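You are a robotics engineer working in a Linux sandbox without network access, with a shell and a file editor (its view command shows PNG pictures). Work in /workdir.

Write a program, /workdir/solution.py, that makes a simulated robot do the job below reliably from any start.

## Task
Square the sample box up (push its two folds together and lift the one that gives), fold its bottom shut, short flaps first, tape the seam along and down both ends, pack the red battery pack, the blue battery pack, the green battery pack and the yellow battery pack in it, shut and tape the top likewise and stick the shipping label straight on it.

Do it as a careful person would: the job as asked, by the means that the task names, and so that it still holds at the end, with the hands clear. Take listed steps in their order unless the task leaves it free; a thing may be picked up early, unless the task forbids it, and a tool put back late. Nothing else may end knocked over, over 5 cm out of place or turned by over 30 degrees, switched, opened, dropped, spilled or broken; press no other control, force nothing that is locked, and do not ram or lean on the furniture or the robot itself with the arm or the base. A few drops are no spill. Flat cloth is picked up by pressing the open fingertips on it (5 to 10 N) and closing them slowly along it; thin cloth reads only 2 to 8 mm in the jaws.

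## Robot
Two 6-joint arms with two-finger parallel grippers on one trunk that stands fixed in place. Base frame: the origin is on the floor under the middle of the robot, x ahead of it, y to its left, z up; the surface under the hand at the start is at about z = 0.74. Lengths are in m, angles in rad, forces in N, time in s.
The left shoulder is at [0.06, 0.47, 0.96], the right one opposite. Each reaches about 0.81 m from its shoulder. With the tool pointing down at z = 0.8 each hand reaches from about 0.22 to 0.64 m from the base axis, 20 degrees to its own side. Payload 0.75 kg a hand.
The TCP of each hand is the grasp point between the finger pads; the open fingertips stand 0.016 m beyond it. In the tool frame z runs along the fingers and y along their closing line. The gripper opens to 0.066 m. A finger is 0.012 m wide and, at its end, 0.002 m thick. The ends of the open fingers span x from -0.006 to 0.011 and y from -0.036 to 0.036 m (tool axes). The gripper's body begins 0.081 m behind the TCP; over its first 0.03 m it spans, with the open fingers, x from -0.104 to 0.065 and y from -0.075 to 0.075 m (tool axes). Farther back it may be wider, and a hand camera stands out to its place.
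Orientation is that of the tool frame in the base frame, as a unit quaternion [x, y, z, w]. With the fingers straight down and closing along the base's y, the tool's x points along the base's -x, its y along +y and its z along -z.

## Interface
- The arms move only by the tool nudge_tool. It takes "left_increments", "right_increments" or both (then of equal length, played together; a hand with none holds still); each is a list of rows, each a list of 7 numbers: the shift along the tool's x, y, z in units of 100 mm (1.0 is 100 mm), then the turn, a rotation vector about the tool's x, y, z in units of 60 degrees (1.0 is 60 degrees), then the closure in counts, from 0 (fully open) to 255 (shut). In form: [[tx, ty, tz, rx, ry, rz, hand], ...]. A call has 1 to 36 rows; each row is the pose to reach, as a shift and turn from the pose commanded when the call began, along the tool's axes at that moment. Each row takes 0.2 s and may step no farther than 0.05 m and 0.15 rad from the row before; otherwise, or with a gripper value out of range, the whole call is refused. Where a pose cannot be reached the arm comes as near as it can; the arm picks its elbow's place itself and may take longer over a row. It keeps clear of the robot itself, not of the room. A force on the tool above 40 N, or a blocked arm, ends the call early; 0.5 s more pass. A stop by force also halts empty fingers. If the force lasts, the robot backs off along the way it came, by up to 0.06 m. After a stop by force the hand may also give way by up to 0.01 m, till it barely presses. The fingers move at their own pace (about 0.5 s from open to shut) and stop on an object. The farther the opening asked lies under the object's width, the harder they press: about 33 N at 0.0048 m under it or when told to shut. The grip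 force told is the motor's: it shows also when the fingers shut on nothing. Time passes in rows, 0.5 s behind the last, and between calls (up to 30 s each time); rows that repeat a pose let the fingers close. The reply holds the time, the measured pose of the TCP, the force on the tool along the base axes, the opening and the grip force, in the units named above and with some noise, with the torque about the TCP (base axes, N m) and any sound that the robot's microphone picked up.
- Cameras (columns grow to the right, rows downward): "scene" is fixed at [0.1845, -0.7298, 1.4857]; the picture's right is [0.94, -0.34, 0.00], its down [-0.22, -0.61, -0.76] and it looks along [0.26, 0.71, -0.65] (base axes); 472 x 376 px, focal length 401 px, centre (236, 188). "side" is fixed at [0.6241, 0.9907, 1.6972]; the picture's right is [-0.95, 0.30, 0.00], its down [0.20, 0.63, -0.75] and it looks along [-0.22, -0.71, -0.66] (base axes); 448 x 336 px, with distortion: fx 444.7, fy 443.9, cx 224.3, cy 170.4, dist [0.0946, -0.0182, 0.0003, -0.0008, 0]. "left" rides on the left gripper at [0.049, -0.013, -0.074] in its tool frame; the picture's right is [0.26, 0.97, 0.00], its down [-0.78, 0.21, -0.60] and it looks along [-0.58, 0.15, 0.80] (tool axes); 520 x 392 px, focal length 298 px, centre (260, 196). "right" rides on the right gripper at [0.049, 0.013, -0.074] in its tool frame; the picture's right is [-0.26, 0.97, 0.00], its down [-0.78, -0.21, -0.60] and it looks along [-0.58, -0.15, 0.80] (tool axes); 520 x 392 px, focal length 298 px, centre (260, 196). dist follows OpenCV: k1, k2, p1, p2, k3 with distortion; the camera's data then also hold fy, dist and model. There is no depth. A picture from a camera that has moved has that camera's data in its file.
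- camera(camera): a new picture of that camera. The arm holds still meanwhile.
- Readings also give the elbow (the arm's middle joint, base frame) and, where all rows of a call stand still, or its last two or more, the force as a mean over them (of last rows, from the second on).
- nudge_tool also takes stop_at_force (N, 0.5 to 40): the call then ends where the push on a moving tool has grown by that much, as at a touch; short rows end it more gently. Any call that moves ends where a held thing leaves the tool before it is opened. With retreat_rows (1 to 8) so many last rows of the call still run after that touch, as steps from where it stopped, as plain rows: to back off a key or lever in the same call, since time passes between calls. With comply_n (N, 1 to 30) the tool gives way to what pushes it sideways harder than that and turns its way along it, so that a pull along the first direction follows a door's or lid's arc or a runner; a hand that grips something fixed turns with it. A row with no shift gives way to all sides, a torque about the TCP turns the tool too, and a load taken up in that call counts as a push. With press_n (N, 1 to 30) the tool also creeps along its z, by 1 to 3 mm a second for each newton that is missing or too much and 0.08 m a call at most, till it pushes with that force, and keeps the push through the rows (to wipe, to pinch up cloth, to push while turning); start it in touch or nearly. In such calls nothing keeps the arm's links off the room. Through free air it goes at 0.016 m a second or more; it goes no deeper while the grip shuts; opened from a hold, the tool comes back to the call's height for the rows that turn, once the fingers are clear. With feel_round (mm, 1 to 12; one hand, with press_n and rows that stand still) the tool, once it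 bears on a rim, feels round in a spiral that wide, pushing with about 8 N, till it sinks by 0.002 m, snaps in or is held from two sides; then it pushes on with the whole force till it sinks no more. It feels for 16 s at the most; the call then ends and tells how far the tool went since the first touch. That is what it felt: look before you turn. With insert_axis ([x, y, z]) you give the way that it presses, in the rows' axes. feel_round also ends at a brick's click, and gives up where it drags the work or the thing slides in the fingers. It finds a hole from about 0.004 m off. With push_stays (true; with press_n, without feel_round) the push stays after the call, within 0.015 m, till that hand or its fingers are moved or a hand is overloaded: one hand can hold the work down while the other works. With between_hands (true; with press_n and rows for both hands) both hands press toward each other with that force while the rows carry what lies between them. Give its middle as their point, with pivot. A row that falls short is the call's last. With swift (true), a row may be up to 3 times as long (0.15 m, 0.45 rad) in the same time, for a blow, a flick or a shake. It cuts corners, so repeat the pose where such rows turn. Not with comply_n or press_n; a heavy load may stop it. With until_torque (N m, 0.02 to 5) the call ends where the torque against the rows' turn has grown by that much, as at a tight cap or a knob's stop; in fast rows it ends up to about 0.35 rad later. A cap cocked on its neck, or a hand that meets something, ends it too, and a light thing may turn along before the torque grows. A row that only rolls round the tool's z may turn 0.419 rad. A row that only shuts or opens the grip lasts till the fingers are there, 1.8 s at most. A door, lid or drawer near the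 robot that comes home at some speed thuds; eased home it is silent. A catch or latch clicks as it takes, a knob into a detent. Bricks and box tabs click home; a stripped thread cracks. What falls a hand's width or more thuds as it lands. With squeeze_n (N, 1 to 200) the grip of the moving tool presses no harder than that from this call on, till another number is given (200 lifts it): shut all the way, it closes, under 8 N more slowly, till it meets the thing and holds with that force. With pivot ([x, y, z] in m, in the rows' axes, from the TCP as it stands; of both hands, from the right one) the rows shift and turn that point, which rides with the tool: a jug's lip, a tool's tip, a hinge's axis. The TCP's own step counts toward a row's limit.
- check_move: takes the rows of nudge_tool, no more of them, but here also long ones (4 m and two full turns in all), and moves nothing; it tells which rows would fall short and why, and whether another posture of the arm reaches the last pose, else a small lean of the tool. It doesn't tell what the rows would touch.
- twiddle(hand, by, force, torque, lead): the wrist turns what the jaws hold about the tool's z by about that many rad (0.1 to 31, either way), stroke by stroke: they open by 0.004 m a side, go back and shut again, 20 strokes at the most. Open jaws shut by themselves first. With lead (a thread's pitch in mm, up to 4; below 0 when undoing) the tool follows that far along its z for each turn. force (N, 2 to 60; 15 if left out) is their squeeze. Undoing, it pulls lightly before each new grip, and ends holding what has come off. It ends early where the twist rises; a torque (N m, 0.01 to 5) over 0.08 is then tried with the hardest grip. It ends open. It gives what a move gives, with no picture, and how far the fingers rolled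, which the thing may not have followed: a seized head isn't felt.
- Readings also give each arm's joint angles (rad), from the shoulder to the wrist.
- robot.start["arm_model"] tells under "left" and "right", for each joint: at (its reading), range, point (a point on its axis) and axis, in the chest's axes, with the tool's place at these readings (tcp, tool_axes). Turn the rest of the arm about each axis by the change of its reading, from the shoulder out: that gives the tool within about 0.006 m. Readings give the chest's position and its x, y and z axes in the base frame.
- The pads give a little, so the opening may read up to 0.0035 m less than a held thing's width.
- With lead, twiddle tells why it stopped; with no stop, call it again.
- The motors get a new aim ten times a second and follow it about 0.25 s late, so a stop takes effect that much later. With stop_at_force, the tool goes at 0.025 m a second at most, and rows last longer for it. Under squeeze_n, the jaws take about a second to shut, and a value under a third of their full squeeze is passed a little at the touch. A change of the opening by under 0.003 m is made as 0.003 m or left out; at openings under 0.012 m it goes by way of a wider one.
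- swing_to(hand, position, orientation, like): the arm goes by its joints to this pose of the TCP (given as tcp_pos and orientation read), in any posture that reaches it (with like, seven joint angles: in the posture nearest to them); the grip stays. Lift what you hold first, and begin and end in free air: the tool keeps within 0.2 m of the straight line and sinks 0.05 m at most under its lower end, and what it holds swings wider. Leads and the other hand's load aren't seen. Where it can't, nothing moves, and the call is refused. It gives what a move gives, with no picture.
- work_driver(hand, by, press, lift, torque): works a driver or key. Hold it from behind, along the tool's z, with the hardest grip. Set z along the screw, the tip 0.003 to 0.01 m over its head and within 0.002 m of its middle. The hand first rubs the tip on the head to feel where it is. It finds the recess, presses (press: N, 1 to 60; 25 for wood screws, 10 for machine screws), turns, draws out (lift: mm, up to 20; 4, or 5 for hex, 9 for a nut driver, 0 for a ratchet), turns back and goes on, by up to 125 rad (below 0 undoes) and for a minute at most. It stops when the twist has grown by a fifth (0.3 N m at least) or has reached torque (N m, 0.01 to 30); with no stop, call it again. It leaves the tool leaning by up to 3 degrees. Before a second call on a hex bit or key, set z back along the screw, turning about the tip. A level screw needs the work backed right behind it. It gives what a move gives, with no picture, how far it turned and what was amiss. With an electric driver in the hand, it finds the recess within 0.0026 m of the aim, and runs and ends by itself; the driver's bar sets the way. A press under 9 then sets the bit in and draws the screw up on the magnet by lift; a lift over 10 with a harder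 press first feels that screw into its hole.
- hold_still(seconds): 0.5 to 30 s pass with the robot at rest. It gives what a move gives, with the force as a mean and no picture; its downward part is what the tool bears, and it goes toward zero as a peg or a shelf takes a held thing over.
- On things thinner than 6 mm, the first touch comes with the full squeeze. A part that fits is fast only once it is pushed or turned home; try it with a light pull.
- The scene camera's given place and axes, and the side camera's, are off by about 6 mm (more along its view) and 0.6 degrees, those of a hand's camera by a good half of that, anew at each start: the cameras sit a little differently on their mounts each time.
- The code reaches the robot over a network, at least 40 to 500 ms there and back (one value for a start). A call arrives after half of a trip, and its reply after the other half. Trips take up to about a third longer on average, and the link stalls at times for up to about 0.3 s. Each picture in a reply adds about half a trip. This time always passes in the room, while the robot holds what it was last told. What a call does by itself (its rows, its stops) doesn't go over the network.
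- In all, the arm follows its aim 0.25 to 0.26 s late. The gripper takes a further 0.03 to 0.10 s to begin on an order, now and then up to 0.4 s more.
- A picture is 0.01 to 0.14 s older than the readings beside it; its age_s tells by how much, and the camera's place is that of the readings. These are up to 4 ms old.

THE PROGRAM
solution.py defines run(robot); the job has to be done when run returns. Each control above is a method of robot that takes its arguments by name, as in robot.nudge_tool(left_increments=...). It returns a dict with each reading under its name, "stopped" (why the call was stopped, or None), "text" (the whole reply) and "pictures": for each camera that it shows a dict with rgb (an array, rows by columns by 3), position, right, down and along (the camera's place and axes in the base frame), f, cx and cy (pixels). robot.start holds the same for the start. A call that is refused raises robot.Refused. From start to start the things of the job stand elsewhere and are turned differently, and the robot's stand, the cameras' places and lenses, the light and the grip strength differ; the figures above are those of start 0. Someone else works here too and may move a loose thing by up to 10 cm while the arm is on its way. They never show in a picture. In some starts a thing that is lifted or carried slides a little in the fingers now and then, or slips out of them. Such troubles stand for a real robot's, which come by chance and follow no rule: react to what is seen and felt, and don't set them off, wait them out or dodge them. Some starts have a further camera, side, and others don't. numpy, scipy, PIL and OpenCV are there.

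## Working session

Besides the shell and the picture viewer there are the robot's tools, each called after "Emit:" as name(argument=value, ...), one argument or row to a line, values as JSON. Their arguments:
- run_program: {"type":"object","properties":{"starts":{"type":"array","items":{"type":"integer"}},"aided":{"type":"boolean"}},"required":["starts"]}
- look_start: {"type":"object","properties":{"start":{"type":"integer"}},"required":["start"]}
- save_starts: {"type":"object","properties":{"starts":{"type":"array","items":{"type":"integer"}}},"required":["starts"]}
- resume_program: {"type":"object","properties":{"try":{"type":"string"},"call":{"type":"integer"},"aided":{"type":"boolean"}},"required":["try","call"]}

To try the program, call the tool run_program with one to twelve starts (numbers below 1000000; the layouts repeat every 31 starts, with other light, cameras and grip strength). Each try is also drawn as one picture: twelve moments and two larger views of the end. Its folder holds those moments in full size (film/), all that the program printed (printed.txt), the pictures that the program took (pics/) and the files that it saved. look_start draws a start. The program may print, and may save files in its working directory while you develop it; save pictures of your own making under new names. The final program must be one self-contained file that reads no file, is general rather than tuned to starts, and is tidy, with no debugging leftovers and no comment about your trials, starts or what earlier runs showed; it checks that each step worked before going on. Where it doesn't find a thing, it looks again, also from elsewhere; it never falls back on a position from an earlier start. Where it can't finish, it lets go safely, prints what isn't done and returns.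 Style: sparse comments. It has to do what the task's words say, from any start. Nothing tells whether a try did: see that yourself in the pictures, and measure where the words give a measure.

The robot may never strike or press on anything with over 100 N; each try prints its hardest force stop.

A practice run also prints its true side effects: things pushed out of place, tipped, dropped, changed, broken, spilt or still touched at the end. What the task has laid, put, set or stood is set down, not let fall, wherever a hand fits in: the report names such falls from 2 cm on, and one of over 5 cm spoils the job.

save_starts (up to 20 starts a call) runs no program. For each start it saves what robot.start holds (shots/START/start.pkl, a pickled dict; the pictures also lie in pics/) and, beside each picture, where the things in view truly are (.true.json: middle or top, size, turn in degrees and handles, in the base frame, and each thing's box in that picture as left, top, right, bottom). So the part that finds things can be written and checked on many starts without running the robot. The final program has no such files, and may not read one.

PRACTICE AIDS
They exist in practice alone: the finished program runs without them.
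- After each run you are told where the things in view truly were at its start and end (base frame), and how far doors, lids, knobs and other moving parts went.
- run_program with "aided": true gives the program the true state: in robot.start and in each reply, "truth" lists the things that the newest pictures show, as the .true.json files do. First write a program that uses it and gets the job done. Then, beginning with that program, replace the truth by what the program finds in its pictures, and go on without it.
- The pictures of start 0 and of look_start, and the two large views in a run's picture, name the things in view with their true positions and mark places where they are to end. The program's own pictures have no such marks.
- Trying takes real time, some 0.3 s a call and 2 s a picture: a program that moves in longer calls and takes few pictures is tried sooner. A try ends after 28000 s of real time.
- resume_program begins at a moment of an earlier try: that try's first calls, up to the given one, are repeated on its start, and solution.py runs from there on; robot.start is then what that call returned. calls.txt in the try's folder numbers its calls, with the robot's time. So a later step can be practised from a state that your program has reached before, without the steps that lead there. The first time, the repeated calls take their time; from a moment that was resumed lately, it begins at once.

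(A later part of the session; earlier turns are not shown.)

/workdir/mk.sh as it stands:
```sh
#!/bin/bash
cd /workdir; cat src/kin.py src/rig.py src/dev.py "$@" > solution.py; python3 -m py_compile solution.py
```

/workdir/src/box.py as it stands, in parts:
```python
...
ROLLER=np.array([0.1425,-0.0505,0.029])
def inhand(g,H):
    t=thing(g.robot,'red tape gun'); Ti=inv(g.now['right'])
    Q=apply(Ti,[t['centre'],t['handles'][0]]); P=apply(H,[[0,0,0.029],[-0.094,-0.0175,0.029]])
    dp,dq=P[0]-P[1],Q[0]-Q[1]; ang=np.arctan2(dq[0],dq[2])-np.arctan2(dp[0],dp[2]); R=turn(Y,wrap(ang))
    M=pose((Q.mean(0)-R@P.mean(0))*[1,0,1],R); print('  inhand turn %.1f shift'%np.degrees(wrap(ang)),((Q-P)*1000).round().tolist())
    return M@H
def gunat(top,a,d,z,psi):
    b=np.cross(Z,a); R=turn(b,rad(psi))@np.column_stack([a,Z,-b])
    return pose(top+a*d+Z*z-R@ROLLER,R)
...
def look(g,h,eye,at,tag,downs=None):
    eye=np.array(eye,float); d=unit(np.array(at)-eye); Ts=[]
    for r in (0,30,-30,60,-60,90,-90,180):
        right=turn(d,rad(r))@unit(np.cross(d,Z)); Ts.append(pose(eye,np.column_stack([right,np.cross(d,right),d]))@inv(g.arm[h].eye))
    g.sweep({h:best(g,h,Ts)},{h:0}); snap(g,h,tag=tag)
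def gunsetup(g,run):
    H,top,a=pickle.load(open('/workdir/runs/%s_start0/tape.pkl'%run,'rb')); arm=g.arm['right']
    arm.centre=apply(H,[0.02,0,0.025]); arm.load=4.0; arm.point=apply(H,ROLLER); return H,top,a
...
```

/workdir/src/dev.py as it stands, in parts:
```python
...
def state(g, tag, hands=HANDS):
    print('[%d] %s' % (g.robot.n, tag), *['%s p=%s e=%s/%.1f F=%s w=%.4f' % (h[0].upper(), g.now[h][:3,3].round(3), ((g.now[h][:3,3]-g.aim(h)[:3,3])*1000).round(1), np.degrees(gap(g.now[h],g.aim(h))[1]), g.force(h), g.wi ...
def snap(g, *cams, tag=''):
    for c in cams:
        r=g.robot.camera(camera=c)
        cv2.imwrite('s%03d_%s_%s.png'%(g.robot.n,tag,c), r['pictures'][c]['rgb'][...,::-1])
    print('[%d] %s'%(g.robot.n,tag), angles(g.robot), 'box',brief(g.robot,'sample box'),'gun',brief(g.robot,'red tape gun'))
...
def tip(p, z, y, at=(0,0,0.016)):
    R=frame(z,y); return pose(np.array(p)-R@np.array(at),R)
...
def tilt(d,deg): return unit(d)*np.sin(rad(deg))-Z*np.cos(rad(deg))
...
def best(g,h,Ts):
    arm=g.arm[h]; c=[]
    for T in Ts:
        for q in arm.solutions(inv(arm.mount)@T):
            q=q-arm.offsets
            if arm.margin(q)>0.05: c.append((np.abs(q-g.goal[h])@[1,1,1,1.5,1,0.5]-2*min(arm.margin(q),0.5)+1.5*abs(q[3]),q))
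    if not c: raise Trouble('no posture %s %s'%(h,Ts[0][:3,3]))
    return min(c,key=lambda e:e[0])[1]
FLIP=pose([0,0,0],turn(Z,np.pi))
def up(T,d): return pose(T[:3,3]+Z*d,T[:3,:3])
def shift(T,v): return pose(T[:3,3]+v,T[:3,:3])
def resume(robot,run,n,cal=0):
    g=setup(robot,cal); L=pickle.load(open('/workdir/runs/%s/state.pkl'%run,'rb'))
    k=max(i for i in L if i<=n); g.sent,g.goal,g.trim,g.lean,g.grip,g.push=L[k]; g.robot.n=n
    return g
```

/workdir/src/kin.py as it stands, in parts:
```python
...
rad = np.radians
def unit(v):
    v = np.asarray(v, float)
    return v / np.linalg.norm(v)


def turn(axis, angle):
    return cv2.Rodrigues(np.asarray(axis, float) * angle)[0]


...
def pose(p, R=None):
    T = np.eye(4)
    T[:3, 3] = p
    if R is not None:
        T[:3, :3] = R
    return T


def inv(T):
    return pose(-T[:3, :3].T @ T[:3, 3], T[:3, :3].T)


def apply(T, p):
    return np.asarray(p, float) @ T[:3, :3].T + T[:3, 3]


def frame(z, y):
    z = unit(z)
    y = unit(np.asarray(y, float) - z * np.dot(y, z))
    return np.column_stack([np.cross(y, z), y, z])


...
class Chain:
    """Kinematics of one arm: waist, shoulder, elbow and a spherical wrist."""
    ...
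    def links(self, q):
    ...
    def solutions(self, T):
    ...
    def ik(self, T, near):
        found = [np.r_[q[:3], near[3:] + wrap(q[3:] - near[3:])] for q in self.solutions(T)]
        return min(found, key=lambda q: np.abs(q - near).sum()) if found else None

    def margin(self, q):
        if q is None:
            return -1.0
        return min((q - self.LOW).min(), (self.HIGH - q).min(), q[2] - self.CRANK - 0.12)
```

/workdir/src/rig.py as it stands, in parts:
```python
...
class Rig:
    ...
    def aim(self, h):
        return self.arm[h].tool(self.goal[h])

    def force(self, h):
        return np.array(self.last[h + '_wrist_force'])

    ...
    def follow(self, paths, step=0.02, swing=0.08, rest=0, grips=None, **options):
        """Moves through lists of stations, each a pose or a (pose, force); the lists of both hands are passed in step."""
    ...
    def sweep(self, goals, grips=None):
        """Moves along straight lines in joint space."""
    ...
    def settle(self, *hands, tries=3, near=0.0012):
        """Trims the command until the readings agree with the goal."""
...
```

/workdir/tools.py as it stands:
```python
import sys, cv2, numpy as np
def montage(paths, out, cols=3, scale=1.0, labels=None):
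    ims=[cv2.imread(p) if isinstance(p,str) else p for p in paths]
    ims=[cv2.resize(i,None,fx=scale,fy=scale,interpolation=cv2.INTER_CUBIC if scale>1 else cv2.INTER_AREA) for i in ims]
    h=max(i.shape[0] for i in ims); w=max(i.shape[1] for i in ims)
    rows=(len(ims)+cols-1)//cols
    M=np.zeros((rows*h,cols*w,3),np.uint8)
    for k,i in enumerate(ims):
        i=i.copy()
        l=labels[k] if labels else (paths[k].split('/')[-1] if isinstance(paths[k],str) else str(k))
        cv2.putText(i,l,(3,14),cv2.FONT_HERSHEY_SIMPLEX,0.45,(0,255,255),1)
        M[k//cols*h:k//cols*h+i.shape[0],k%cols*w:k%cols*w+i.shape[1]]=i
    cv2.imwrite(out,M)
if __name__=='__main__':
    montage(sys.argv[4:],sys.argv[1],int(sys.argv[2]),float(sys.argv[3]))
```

View /workdir/v/a.png

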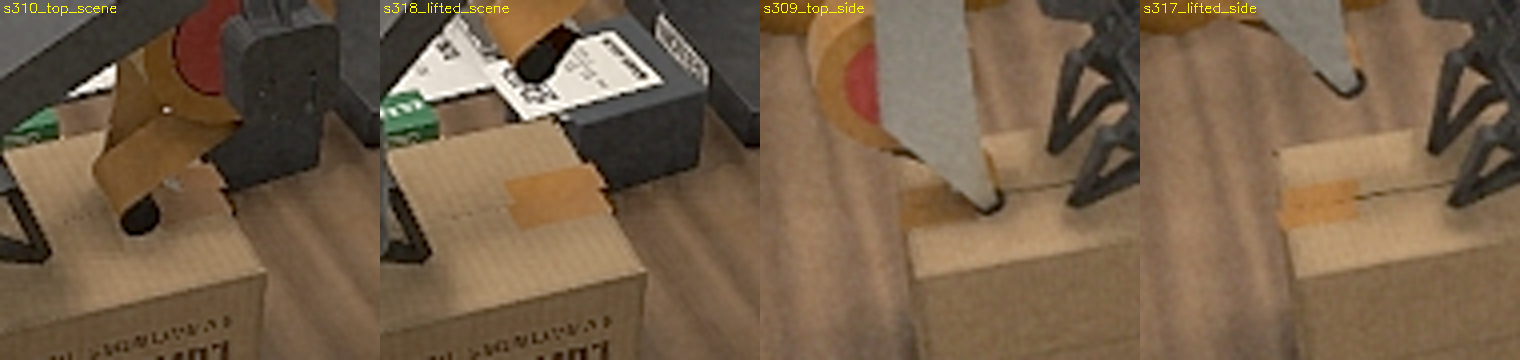

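```bash
cd /workdir; cat >> src/box.py <<'E'
def beside(top,a,d,z,y=0.056,t=40):
    b=np.cross(Z,a)
    return tip(top+a*d+b*y+Z*z,tilt(-b,t),-a,(0.003,0,0.016))
def tapepass(g,H,top,a,F=6,end=0.058):
    h='right'; b=np.cross(Z,a); W=0.1136; r=0.012
    P=lambda d,z,psi,fa=0,fz=0: (gunat(top,a,d,z,psi)@inv(H),a*fa+Z*fz)
    def rep(tag):
        p=apply(g.now[h]@H,ROLLER)-top; print(' ',g.robot.n,tag,(np.array([p@a,p@b,p[2]])*1000).round(1),g.force(h),g.last['right_wrist_torque'],g.width[h])
    g.follow({h:[P(W+r,-0.04,85),P(W+r,-0.04,85,-F)]},step=0.004,rest=2); rep('press')
    g.follow({h:P(W+r,-0.008,85,-F,1)},step=0.003); rep('up')
    g.follow({h:[P(W+r,-0.004,85,-2.5)]+[P(W-0.002+(r+0.002)*np.cos(t),-0.002+(r+0.002)*np.sin(t),85,-fa,-fz) for t,fa,fz in ((0.3,2,1),(0.7,2,3),(1.1,1.5,5),(1.57,1,F))]},step=0.003); rep('over')
    g.follow({h:P(0.055,r,85,-1,-F)},step=0.005); rep('top')
    S=g.aim('left'); g.follow({'left':[up(S,0.005),shift(S,Z*0.04-a*0.02)]},step=0.01)
    g.sweep({'left':best(g,'left',[beside(top,a,-0.01,0.04,0.09),beside(top,a,-0.01,0.04,0.09)@FLIP])})
    R=g.aim('left')[:3,:3]; Lp=lambda z: tip(top+b*0.056+Z*z,R[:,2],R[:,1],(0.003,0,0.016))
    g.follow({'left':Lp(0.02)}); g.settle('left',tries=1,near=0.002); g.follow({'left':[Lp(0.002),(Lp(0.002),-12*Z)]},step=0.006); state(g,'beside',['left']); snap(g,'side',tag='beside')
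    g.follow({h:P(-0.03,r,60,-1,-F)},step=0.006); rep('top')
    g.follow({h:P(-0.106,r,38,-1,-F)},step=0.006); rep('top')
    g.follow({h:[P(-W+0.002-(r+0.002)*np.cos(t),-0.002+(r+0.002)*np.sin(t),35,fa,-fz) for t,fa,fz in ((1.57,0,F),(1.1,1,5),(0.7,2,3),(0.3,2,2))]+[P(-W-r,-0.007,35,3,-1),P(-W-r,-0.009,35,F,-1)]},step=0.003); rep('over')
    g.follow({h:P(-W-r,-end,32,F,-1)},step=0.004); rep('down'); snap(g,'side','scene',tag='down')
    return P,rep
E
cat > src/e22.py <<'E'
def main(robot):
    g=resume(robot,'027_start0',301); h='right'; H,top,a=gunsetup(g,'027'); W=0.1256
    P,rep=tapepass(g,H,top,a); inhand(g,H)
    for psi in (40,48,56,64):
        g.follow({h:P(-W-(psi-32)*0.0003,-0.058,psi,2)},step=0.004); rep('tilt %d'%psi)
    for k in range(1,5):
        g.follow({h:P(-W-0.01-0.008*k,-0.058+0.03*k,64)},step=0.008); rep('away')
    g.follow({h:shift(P(-0.1,0.1,50)[0],-Y*0.25)})
    g.follow({'left':[up(g.aim('left'),0.01),shift(g.aim('left'),[0,0.15,0.15])]}); snap(g,'side','scene',tag='done')
    look(g,'left',[0.62,0.13,1.02],[0.515,-0.05,0.88],'farwall')
E
./mk.sh src/box.py src/e22.py
```

```text
(no output)
```

Emit:
resume_program(
  try="027_start0",
  call=301,
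  aided=true,
)

```text
start 0: the program ran to its end; ended at 808 s after 19 calls; force stops 0; side effects: order back bottom is still touched; order gun is still touched; picture: runs/028_start0/film.png
truly, at the start (base frame, m): sample box middle [0.406, -0.097, 0.742], turned -71.0 degrees; battery pack middle [0.334, 0.134, 0.75], turned 167.0 degrees; sample box inside top [0.368, -0.11, 0.818], turned -71.0 degrees; battery pack middle [0.301, 0.311, 0.75], turned -67.0 degrees; battery pack middle [0.473, 0.112, 0.75], turned 18.0 degrees; battery pack middle [0.46, 0.237, 0.75], turned 10.0 degrees; shipping label middle [0.607, 0.198, 0.815], turned -85.0 degrees; sample box left bottom flap middle [0.319, -0.09, 0.748], turned to 0.0 degrees (shut 90.0, open 0.0); sample box front bottom flap middle [0.327, -0.124, 0.742], turned to 0.0 degrees (shut 90.0, open 0.0); sample box left wall middle [0.395, -0.064, 0.748], turned to 2.0 degrees (shut 90.0, open 0.0); sample box left top flap middle [0.47, -0.038, 0.748], turned to 0.0 degrees (shut 90.0, open 0.0); clipboard middle [0.5, 0.375, 0.746], turned -88.0 degrees; sample box back bottom flap middle [0.375, -0.266, 0.751], turned to 0.0 degrees (shut 90.0, open 0.0); sample box front top flap middle [0.485, -0.07, 0.742], turned to 0.0 degrees (shut 90.0, open 0.0); sample box back wall middle [0.454, -0.239, 0.751], turned to 178.0 degrees (shut 90.0, open 0.0); label feeder middle [0.633, 0.2, 0.777], turned -85.0 degrees
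truly, at the end (base frame, m): sample box middle [0.398, -0.121, 0.861], turned 0.0 degrees; battery pack middle [0.299, 0.316, 0.77], turned 113.0 degrees; sample box inside top [0.398, -0.044, 0.901], turned 0.0 degrees; battery pack middle [0.301, 0.311, 0.75], turned -67.0 degrees; battery pack middle [0.457, 0.247, 0.77], turned 1.0 degrees; battery pack middle [0.459, 0.238, 0.75], turned 9.0 degrees; shipping label middle [0.607, 0.198, 0.815], turned -85.0 degrees; sample box back bottom flap middle [0.405, -0.006, 0.907], turned to 90.3 degrees (shut 90.0, open 0.0); sample box back wall middle [0.405, 0.032, 0.861], turned to 92.6 degrees (shut 90.0, open 0.0); red tape gun middle [0.251, -0.041, 1.045], turned -3.0 degrees; sample box right bottom flap middle [0.475, -0.043, 0.903], turned to 90.0 degrees (shut 90.0, open 0.0); sample box left bottom flap middle [0.328, -0.045, 0.903], turned to 90.0 degrees (shut 90.0, open 0.0); sample box front bottom flap middle [0.398, -0.083, 0.907], turned to 89.4 degrees (shut 90.0, open 0.0); sample box right wall middle [0.513, -0.045, 0.861], turned to 87.4 degrees (shut 90.0, open 0.0); sample box left wall middle [0.29, -0.043, 0.861], turned to 87.4 degrees (shut 90.0, open 0.0); sample box back top flap middle [0.405, 0.031, 0.778], turned to 2.3 degrees (shut 90.0, open 0.0)
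truly, parts that move: sample box left bottom flap turns from 90 (shut) to 0 (open) degrees: 0 at the start, 0 to 90 on the way, 90 at the end; sample box front bottom flap turns from 90 (shut) to 0 (open) degrees: 0 at the start, 0 to 89.4 on the way, 89.4 at the end; sample box left wall turns from 90 (shut) to 0 (open) degrees: 2 at the start, 2 to 87.4 on the way, 87.4 at the end; sample box left top flap turns from 90 (shut) to 0 (open) degrees: 0 at the start, 0 to 0 on the way, 0 at the end; sample box back bottom flap turns from 90 (shut) to 0 (open) degrees: 0 at the start, 0 to 90.3 on the way, 90.3 at the end; sample box front top flap turns from 90 (shut) to 0 (open) degrees: 0 at the start, 0 to 0.8 on the way, 0.3 at the end; sample box back wall turns from 90 (shut) to 0 (open) degrees: 178 at the start, 92.6 to 178 on the way, 92.6 at the end; sample box right bottom flap turns from 90 (shut) to 0 (open) degrees: 90 at the start, 89.9 to 90 on the way, 90 at the end
   [302] heard: rip
  302 press [118.9  -1.5 -37.3] [ 9.4  1.2 -4.3] [-0.12, -0.87, -0.04] 0.0221
   [303] heard: rip
  303 up [115.6   0.1  -2.4] [ 1.5 -3.5 -5.5] [-0.06, -0.79, -0.04] 0.0221
  304 over [115.1  -7.2   4.6] [ 8.9  3.6 -1.3] [0.08, -0.21, 0.01] 0.0221
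   [305] heard: rip, rip
  305 top [53.1 -3.9 13.4] [5.1 3.  1.4] [-0.03, 0.11, 0.01] 0.0218
[310] beside L p=[0.405 0.02  0.923] e=[-0.2 -0.2  2.9]/0.6 F=[ 1.4 -0.5 16.4] w=0.0660
[311] beside bbf=90 btf=2 bw=93 fbf=89 lbf=90 lw=87 rbf=90 rw=87 box ([0.398, -0.122, 0.861], 0.0, 90) gun ([0.493, -0.054, 1.067], 5.0, 91)
   [312] heard: rip, rip, rip, rip, rip
  312 top [-35.   -1.7  12.8] [2.4 1.9 0. ] [-0.01, -0.14, 0.03] 0.0218
   [313] heard: rip, rip, rip, rip
  313 top [-109.7   -1.2   11.6] [0.  0.4 4.9] [-0.17, -0.54, -0.03] 0.0218
  314 over [-101.7   -4.9   10.6] [-0.6  1.5  1.4] [-0.07, -0.34, 0.05] 0.0218
   [315] heard: rip, rip
  315 down [-96.1   1.9 -23. ] [-1.5  2.8  7.9] [-0.03, -1.36, 0.21] 0.0247
[317] down bbf=90 btf=2 bw=93 fbf=89 lbf=90 lw=87 rbf=90 rw=87 box ([0.398, -0.121, 0.861], 0.0, 90) gun ([0.203, -0.041, 1.003], -4.0, 86)
  inhand turn -0.5 shift [[3.0, 10.0, -2.0], [-2.0, -10.0, 2.0]]
  318 tilt 40 [-102.8    6.3  -22.9] [ 0.7 -0.5  2.5] [-0.11, -1.4, 0.02] 0.025
  319 tilt 48 [-106.6    9.6  -19.6] [-1.3 -1.1  5.4] [-0.15, -1.18, -0.04] 0.025
  320 tilt 56 [-106.4   13.3  -15. ] [-1.1 -1.6  7.6] [-0.16, -1.17, -0.13] 0.0252
Traceback (most recent call last):
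  File "solution.py", line 309, in run
    try: main(robot)
         ~~~~^^^^^^^
  File "solution.py", line 486, in main
    g.follow({h:P(-W-(psi-32)*0.0003,-0.058,psi,2)},step=0.004); rep('tilt %d'%psi)
    ~~~~~~~~^^^^^^^^^^^^^^^^^^^^^^^^^^^^^^^^^^^^^^^^^^^^^^^^^^^
  File "solution.py", line 238, in follow
    return self.play({h: self.track(h, P + P[-1:] * rest) for h, P in poses.items()}, grips,
                         ~~~~~~~~~~^^^^^^^^^^^^^^^^^^^^^^
  File "solution.py", line 219, in track
    raise Trouble('the %s hand cannot reach %s %s' % (h, T[:3, 3].round(3), q))
<run_path>.Trouble: the right hand cannot reach [ 0.216 -0.034  1.025] [ 1.2185 -0.1133  2.2094 -0.8054 -0.0814  3.3278]
```

```bash
cd /workdir; cat > t6.py <<'E'
exec(open('an.py').read())
def tip(p,z,y,at=(0,0,0.016)):
    R=frame(z,y); return pose(np.array(p)-R@np.array(at),R)
def tilt(d,deg): return unit(d)*np.sin(rad(deg))-Z*np.cos(rad(deg))
ROLLER=np.array([0.1425,-0.0505,0.029])
def gunat(top,a,d,z,psi):
    b=np.cross(Z,a); R=turn(b,rad(psi))@np.column_stack([a,Z,-b])
    return pose(top+a*d+Z*z-R@ROLLER,R)
C=Chain('right')
def test(c,hd,rim,tau,prof,verbose=False):
    a=np.array([np.cos(rad(hd)),np.sin(rad(hd)),0]); top=np.r_[c,rim]; L=tip([-0.03,-0.017,0.007],tilt(X,tau),Y,(0.003,0,0.016))
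    S=[(0.14,-0.04,85),(0.126,-0.04,85),(0.126,0.012,85),(0.055,0.012,85)]+prof
    P=[gunat(top,a,*(np.array(p)*(1-t)+np.array(q)*t))@L for p,q in zip(S,S[1:]) for t in np.linspace(0,1,12)]
    out=[]
    for q in C.solutions(P[0]):
        Q=[]
        for T in P:
            q=C.ik(T,q)
            if q is None: break
            Q.append(q)
        else:
            Q=np.array(Q); out.append((round(min(C.margin(q) for q in Q),2),round(np.abs(Q[:,4]).min(),2),Q[0].round(1),Q[-1].round(1),round(min(C.links(q)[1][3][2] for q in Q),3)))
    return out
if __name__=='__main__':
  prof=[(-0.02,0.012,40),(-0.126,0.012,28),(-0.126,-0.058,28),(-0.135,-0.058,50)]
  for c in ((0.36,-0.10),(0.40,-0.05),(0.40,-0.10),(0.44,-0.12)):
    for hd in (-15,0,10):
        for rim in (0.908,0.837):
            print(c,hd,rim,*test(c,hd,rim,28,prof)[:1])
E
python3 t6.py
```

```text
(0.36, -0.1) -15 0.908 (np.float64(-1.52), np.float64(0.06), array([0.4, 0.3, 1.6, 1.2, 0.8, 1.5]), array([ 1.6, -0.1,  2.3, -1.9,  0.6,  4.6]), np.float64(1.007))
(0.36, -0.1) -15 0.837 (np.float64(-1.31), np.float64(0.18), array([0.4, 0.4, 1.7, 1.4, 0.8, 1.2]), array([ 1.6,  0.1,  2.4,  4.1,  0.8, -1.3]), np.float64(0.936))
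(0.36, -0.1) 0 0.908 (np.float64(-1.2), np.float64(0.19), array([0.4, 0.5, 1.2, 1.1, 1.1, 1.5]), array([ 1.5, -0.3,  2.5,  3.8,  0.4, -1.3]), np.float64(1.007))
(0.36, -0.1) 0 0.837 (np.float64(-0.95), np.float64(0.41), array([0.4, 0.6, 1.4, 1.2, 1. , 1.3]), array([ 1.5, -0.1,  2.6,  3.5,  0.7, -1. ]), np.float64(0.936))
(0.36, -0.1) 10 0.908 (np.float64(-0.89), np.float64(0.28), array([0.4, 0.7, 1. , 1.1, 1.3, 1.6]), array([ 1.3, -0.5,  2.7,  2.6,  0.3, -0.3]), np.float64(1.007))
(0.36, -0.1) 10 0.837 (np.float64(-0.57), np.float64(0.61), array([0.4, 0.7, 1.1, 1.1, 1.2, 1.4]), array([ 1.3, -0.2,  2.8,  2.9,  0.7, -0.6]), np.float64(0.936))
(0.4, -0.05) -15 0.908 (np.float64(-1.52), np.float64(0.07), array([0.5, 0.5, 1.3, 1.1, 0.8, 1.7]), array([ 1.5,  0.1,  2.1, -1.9,  0.5,  4.6]), np.float64(1.007))
(0.4, -0.05) -15 0.837 (np.float64(-1.21), np.float64(0.15), array([0.5, 0.6, 1.4, 1.3, 0.7, 1.4]), array([ 1.5,  0.3,  2.2,  4. ,  0.6, -1.3]), np.float64(0.936))
(0.4, -0.05) 0 0.908 (np.float64(-0.96), np.float64(0.22), array([0.5, 0.8, 0.8, 1. , 1.1, 1.7]), array([ 1.3, -0.1,  2.4,  3.5,  0.3, -1. ]), np.float64(1.007))
(0.4, -0.05) 0 0.837 (np.float64(-0.73), np.float64(0.39), array([0.5, 0.8, 1. , 1.1, 1. , 1.5]), array([ 1.3,  0.1,  2.4,  3.3,  0.6, -0.9]), np.float64(0.936))
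(0.4, -0.05) 10 0.908
(0.4, -0.05) 10 0.837 (np.float64(-0.27), np.float64(0.58), array([0.5, 1. , 0.5, 1.1, 1.3, 1.7]), array([ 1.2, -0. ,  2.6,  2.7,  0.7, -0.5]), np.float64(0.936))
(0.4, -0.1) -15 0.908 (np.float64(0.79), np.float64(0.01), array([0.4, 0.4, 1.4, 1.1, 0.9, 1.6]), array([ 1.5, -0.1,  2.3,  1.1, -0.5,  1.5]), np.float64(1.007))
(0.4, -0.1) -15 0.837 (np.float64(-1.18), np.float64(0.22), array([0.4, 0.5, 1.5, 1.3, 0.8, 1.3]), array([ 1.5,  0.1,  2.4,  3.9,  0.7, -1.2]), np.float64(0.936))
(0.4, -0.1) 0 0.908 (np.float64(-0.98), np.float64(0.25), array([0.4, 0.7, 1. , 1.1, 1.2, 1.6]), array([ 1.3, -0.3,  2.5,  3.3,  0.3, -0.9]), np.float64(1.007))
(0.4, -0.1) 0 0.837 (np.float64(-0.72), np.float64(0.47), array([0.4, 0.7, 1.1, 1.2, 1.1, 1.4]), array([ 1.3, -0. ,  2.6,  3.2,  0.6, -0.8]), np.float64(0.936))
(0.4, -0.1) 10 0.908 (np.float64(-0.32), np.float64(0.35), array([0.4, 0.9, 0.6, 1. , 1.4, 1.7]), array([ 1. , -0.4,  2.6,  2.2,  0.4,  0. ]), np.float64(1.007))
(0.4, -0.1) 10 0.837 (np.float64(-0.21), np.float64(0.68), array([0.4, 0.9, 0.8, 1.1, 1.3, 1.5]), array([ 1. , -0.1,  2.7,  2.6,  0.7, -0.5]), np.float64(0.936))
(0.44, -0.12) -15 0.908 (np.float64(-1.23), np.float64(0.08), array([0.3, 0.5, 1.2, 1.1, 1. , 1.6]), array([ 1.3, -0.1,  2.3,  4. ,  0.4, -1.5]), np.float64(1.007))
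(0.44, -0.12) -15 0.837 (np.float64(-1.02), np.float64(0.29), array([0.3, 0.6, 1.3, 1.2, 0.9, 1.4]), array([ 1.3,  0.1,  2.4,  3.7,  0.6, -1.1]), np.float64(0.936))
(0.44, -0.12) 0 0.908 (np.float64(-0.66), np.float64(0.32), array([0.3, 0.8, 0.7, 1. , 1.3, 1.7]), array([ 1.1, -0.3,  2.5,  2.7,  0.3, -0.4]), np.float64(1.007))
(0.44, -0.12) 0 0.837 (np.float64(-0.45), np.float64(0.56), array([0.3, 0.8, 0.9, 1.1, 1.2, 1.5]), array([ 1.1, -0. ,  2.6,  2.9,  0.7, -0.6]), np.float64(0.936))
(0.44, -0.12) 10 0.908
(0.44, -0.12) 10 0.837 (np.float64(-0.0), np.float64(0.78), array([0.4, 1.1, 0.3, 1.1, 1.4, 1.7]), array([ 0.8, -0.1,  2.7,  2.3,  0.8, -0.3]), np.float64(0.936))
```

```bash
cd /workdir; cat > t7.py <<'E'
exec(open('t6.py').read().split("if __name__")[0])
for prof in ([(-0.02,0.012,40),(-0.126,0.012,28),(-0.126,-0.058,28),(-0.135,-0.058,50)],[(-0.0,0.012,30),(-0.126,0.012,25),(-0.126,-0.058,30)]):
  for c,hd in (((0.38,-0.08),0),((0.40,-0.08),0),((0.40,-0.08),6),((0.42,-0.12),6)):
        for rim in (0.908,0.837):
            o=test(c,hd,rim,28,prof)
            if o: print(c,hd,rim,'A',o[0][0],'B',*o[1])
E
python3 t7.py
```

```text
(0.38, -0.08) 0 0.908 A -1.08 B -1.95 0.21 [ 0.4  0.6  1.1 -2.1 -1.1 -1.5] [ 1.4 -0.2  2.5  0.5 -0.3 -4.3] 1.007
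(0.38, -0.08) 0 0.837 A -0.83 B -1.6 0.41 [ 0.4  0.7  1.2 -2.  -1.  -1.7] [ 1.4 -0.   2.6  0.3 -0.6 -4.1] 0.936
(0.4, -0.08) 0 0.908 A -0.97 B -1.88 0.24 [ 0.4  0.7  0.9 -2.1 -1.1 -1.5] [ 1.3 -0.2  2.5  0.2 -0.3 -4.1] 1.007
(0.4, -0.08) 0 0.837 A -0.72 B -1.55 0.43 [ 0.4  0.7  1.1 -2.  -1.  -1.7] [ 1.3  0.   2.6  0.1 -0.6 -4. ] 0.936
(0.4, -0.08) 6 0.908 A -0.68 B -1.69 0.32 [ 0.4  0.8  0.7 -2.1 -1.3 -1.4] [ 1.2 -0.3  2.5 -0.5 -0.3 -3.5] 1.007
(0.4, -0.08) 6 0.837 A -0.46 B -1.41 0.55 [ 0.4  0.8  0.9 -2.  -1.2 -1.6] [ 1.2 -0.   2.6 -0.2 -0.7 -3.8] 0.936
(0.42, -0.12) 6 0.908 A -0.41 B -1.49 0.34 [ 0.4  0.8  0.6 -2.1 -1.3 -1.5] [ 1.  -0.4  2.6 -0.9 -0.4 -3.2] 1.007
(0.42, -0.12) 6 0.837 A -0.26 B -1.31 0.66 [ 0.4  0.9  0.9 -2.  -1.2 -1.7] [ 1.  -0.1  2.7 -0.5 -0.7 -3.6] 0.936
(0.38, -0.08) 0 0.908 A -1.06 B -1.94 0.27 [ 0.4  0.6  1.1 -2.1 -1.1 -1.5] [ 1.7 -0.   2.6  0.7 -0.8 -4.6] 1.015
(0.38, -0.08) 0 0.837 A -0.84 B -1.62 0.44 [ 0.4  0.7  1.2 -2.  -1.  -1.7] [ 1.7  0.3  2.6  0.6 -1.1 -4.4] 0.944
(0.4, -0.08) 0 0.908 A -0.95 B -1.88 0.31 [ 0.4  0.7  0.9 -2.1 -1.1 -1.5] [ 1.6 -0.   2.6  0.6 -0.8 -4.6] 1.015
(0.4, -0.08) 0 0.837 A -0.74 B -1.57 0.47 [ 0.4  0.7  1.1 -2.  -1.  -1.7] [ 1.6  0.3  2.6  0.5 -1.1 -4.4] 0.944
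(0.4, -0.08) 6 0.908 A -0.69 B -1.72 0.45 [ 0.4  0.8  0.7 -2.1 -1.3 -1.4] [ 1.5 -0.1  2.7  0.3 -0.8 -4.4] 1.015
(0.4, -0.08) 6 0.837 A -0.5 B -1.45 0.59 [ 0.4  0.8  0.9 -2.  -1.2 -1.6] [ 1.5  0.2  2.7  0.3 -1.1 -4.3] 0.944
(0.42, -0.12) 6 0.908 A -0.48 B -1.58 0.46 [ 0.4  0.8  0.6 -2.1 -1.3 -1.5] [ 1.3 -0.2  2.8  0.1 -0.8 -4.3] 1.015
(0.42, -0.12) 6 0.837 A -0.32 B -1.37 0.69 [ 0.4  0.9  0.9 -2.  -1.2 -1.7] [ 1.3  0.2  2.8  0.1 -1.2 -4.3] 0.944
```

```bash
cd /workdir; cat > t7.py <<'E'
exec(open('t6.py').read().split("if __name__")[0])
def ev(c,hd,rim,tau,pn=42):
    a=np.array([np.cos(rad(hd)),np.sin(rad(hd)),0]); top=np.r_[c,rim]; L=tip([-0.03,-0.017,0.007],tilt(X,tau),Y,(0.003,0,0.016))
    far=max(np.linalg.norm(T[:3,3]-T[:3,2]*0.2-C.base) for T in (gunat(top,a,0.126,0,80)@L,gunat(top,a,0.14,-0.04,80)@L))
    Q=[C.solutions(gunat(top,a,-0.126,z,pn)@L)[0] for z in (0.012,-0.02,-0.055)]
    return far,max(q[3]%(2*np.pi) for q in Q),min(q[4] for q in Q),max(q[2] for q in Q)
for tau in (20,28):
  for hd in (0,8,15,22):
    for c in ((0.38,-0.08),(0.40,-0.08),(0.38,-0.14),(0.41,-0.14),(0.43,-0.18)):
        r=[ev(c,hd,rim,tau) for rim in (0.908,0.837)]
        if r[0][0]<0.6: print(tau,hd,c,*['far %.3f q4 %.2f q5 %.2f q3 %.2f |'%x for x in r])
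E
python3 t7.py
```

```text
20 0 (0.38, -0.08) far 0.521 q4 3.44 q5 0.32 q3 2.57 | far 0.503 q4 3.30 q5 0.64 q3 2.63 |
20 0 (0.4, -0.08) far 0.538 q4 3.15 q5 0.31 q3 2.56 | far 0.521 q4 3.15 q5 0.63 q3 2.61 |
20 0 (0.38, -0.14) far 0.500 q4 3.26 q5 0.24 q3 2.76 | far 0.482 q4 3.19 q5 0.62 q3 2.83 |
20 0 (0.41, -0.14) far 0.527 q4 2.88 q5 0.29 q3 2.73 | far 0.510 q4 2.97 q5 0.64 q3 2.80 |
20 0 (0.43, -0.18) far 0.535 q4 2.48 q5 0.43 q3 2.81 | far 0.519 q4 2.70 q5 0.69 q3 2.88 |
20 8 (0.38, -0.08) far 0.549 q4 2.76 q5 0.36 q3 2.67 | far 0.533 q4 2.88 q5 0.66 q3 2.73 |
20 8 (0.4, -0.08) far 0.566 q4 2.61 q5 0.42 q3 2.64 | far 0.551 q4 2.76 q5 0.69 q3 2.70 |
20 8 (0.38, -0.14) far 0.527 q4 2.47 q5 0.42 q3 2.84 | far 0.510 q4 2.71 q5 0.68 q3 2.91 |
20 8 (0.41, -0.14) far 0.554 q4 2.26 q5 0.59 q3 2.79 | far 0.538 q4 2.51 q5 0.78 q3 2.86 |
20 8 (0.43, -0.18) far 0.562 q4 1.93 q5 0.86 q3 2.82 | far 0.546 q4 2.19 q5 0.95 q3 2.89 |
20 15 (0.38, -0.08) far 0.573 q4 2.28 q5 0.60 q3 2.71 | far 0.558 q4 2.50 q5 0.79 q3 2.78 |
20 15 (0.4, -0.08) far 0.590 q4 2.18 q5 0.68 q3 2.68 | far 0.576 q4 2.39 q5 0.84 q3 2.74 |
20 15 (0.38, -0.14) far 0.550 q4 1.95 q5 0.82 q3 2.85 | far 0.534 q4 2.23 q5 0.92 q3 2.93 |
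20 15 (0.41, -0.14) far 0.577 q4 1.86 q5 0.95 q3 2.78 | far 0.562 q4 2.08 q5 1.01 q3 2.85 |
20 15 (0.43, -0.18) far 0.584 q4 1.62 q5 1.21 q3 2.78 | far 0.569 q4 1.78 q5 1.21 q3 2.84 |
20 22 (0.38, -0.08) far 0.597 q4 1.90 q5 0.91 q3 2.71 | far 0.582 q4 2.11 q5 0.99 q3 2.77 |
20 22 (0.38, -0.14) far 0.572 q4 1.62 q5 1.20 q3 2.81 | far 0.557 q4 1.80 q5 1.20 q3 2.89 |
20 22 (0.41, -0.14) far 0.599 q4 1.58 q5 1.25 q3 2.73 | far 0.585 q4 1.71 q5 1.25 q3 2.79 |
28 0 (0.38, -0.08) far 0.533 q4 4.29 q5 0.32 q3 2.52 | far 0.509 q4 3.75 q5 0.53 q3 2.59 |
28 0 (0.4, -0.08) far 0.549 q4 4.11 q5 0.25 q3 2.51 | far 0.527 q4 3.59 q5 0.49 q3 2.58 |
28 0 (0.38, -0.14) far 0.511 q4 4.47 q5 0.28 q3 2.71 | far 0.486 q4 3.74 q5 0.49 q3 2.79 |
28 0 (0.41, -0.14) far 0.536 q4 3.98 q5 0.13 q3 2.69 | far 0.514 q4 3.37 q5 0.45 q3 2.78 |
28 0 (0.43, -0.18) far 0.544 q4 2.84 q5 0.12 q3 2.77 | far 0.522 q4 2.99 q5 0.41 q3 2.88 |
28 8 (0.38, -0.08) far 0.558 q4 3.22 q5 0.12 q3 2.63 | far 0.537 q4 3.16 q5 0.45 q3 2.71 |
28 8 (0.4, -0.08) far 0.575 q4 2.93 q5 0.15 q3 2.62 | far 0.555 q4 3.02 q5 0.46 q3 2.70 |
28 8 (0.38, -0.14) far 0.535 q4 2.88 q5 0.09 q3 2.80 | far 0.513 q4 3.02 q5 0.39 q3 2.91 |
28 8 (0.41, -0.14) far 0.561 q4 2.45 q5 0.29 q3 2.77 | far 0.541 q4 2.76 q5 0.48 q3 2.87 |
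28 8 (0.43, -0.18) far 0.568 q4 1.96 q5 0.59 q3 2.82 | far 0.548 q4 2.39 q5 0.65 q3 2.93 |
28 15 (0.38, -0.08) far 0.580 q4 2.45 q5 0.32 q3 2.70 | far 0.561 q4 2.73 q5 0.51 q3 2.79 |
28 15 (0.4, -0.08) far 0.597 q4 2.29 q5 0.41 q3 2.67 | far 0.578 q4 2.60 q5 0.57 q3 2.76 |
28 15 (0.38, -0.14) far 0.556 q4 1.99 q5 0.53 q3 2.84 | far 0.536 q4 2.46 q5 0.59 q3 2.96 |
28 15 (0.41, -0.14) far 0.582 q4 1.88 q5 0.70 q3 2.79 | far 0.563 q4 2.26 q5 0.74 q3 2.89 |
28 15 (0.43, -0.18) far 0.588 q4 1.61 q5 1.00 q3 2.80 | far 0.569 q4 1.91 q5 1.00 q3 2.90 |
28 22 (0.38, -0.14) far 0.576 q4 1.61 q5 0.97 q3 2.83 | far 0.557 q4 1.93 q5 0.97 q3 2.94 |
```

```bash
cd /workdir && ls && ls src runs && wc -l src/*.py && cat mk.sh
```

```text
__pycache__
an.py
ba.py
ba2.py
ba3.py
ba4.py
cal_0.pkl
cal_8.pkl
crop.py
fr.py
last.sh
mk.sh
pics
runs
shots
solution.py
src
start0
t0.py
t1.py
t2.py
t3.py
t4.py
t5.py
t6.py
t7.py
tab.py
tools.py
v
runs:
003_start0
004_start0
004_start8
005_start8
006_start8
007_start8
008_start0
009_start0
010_start0
011_start0
012_start0
013_start0
013_start34
013_start8
014_start0
015_start0
016_start0
017_start0
018_start0
019_start0
020_start0
021_start0
022_start0
023_start0
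024_start0
025_start0
026_start0
027_start0
028_start0

src:
box.py
dev.py
e1.py
e10.py
e11.py
e12.py
e13.py
e14.py
e15.py
e16.py
e17.py
e18.py
e19.py
e2.py
e20.py
e21.py
e22.py
e3.py
e4.py
e5.py
e6.py
e7.py
e8.py
e9.py
kin.py
rig.py
rig0.py
  134 src/box.py
   84 src/dev.py
   31 src/e1.py
   36 src/e10.py
   17 src/e11.py
   11 src/e12.py
    5 src/e13.py
    9 src/e14.py
   20 src/e15.py
   14 src/e16.py
   16 src/e17.py
    9 src/e18.py
   14 src/e19.py
   15 src/e2.py
   17 src/e20.py
   21 src/e21.py
   10 src/e22.py
   19 src/e3.py
    8 src/e4.py
   27 src/e5.py
   27 src/e6.py
   32 src/e7.py
   17 src/e8.py
    9 src/e9.py
  112 src/kin.py
  151 src/rig.py
   70 src/rig0.py
  935 total
#!/bin/bash
cd /workdir; cat src/kin.py src/rig.py src/dev.py "$@" > solution.py; python3 -m py_compile solution.py
```

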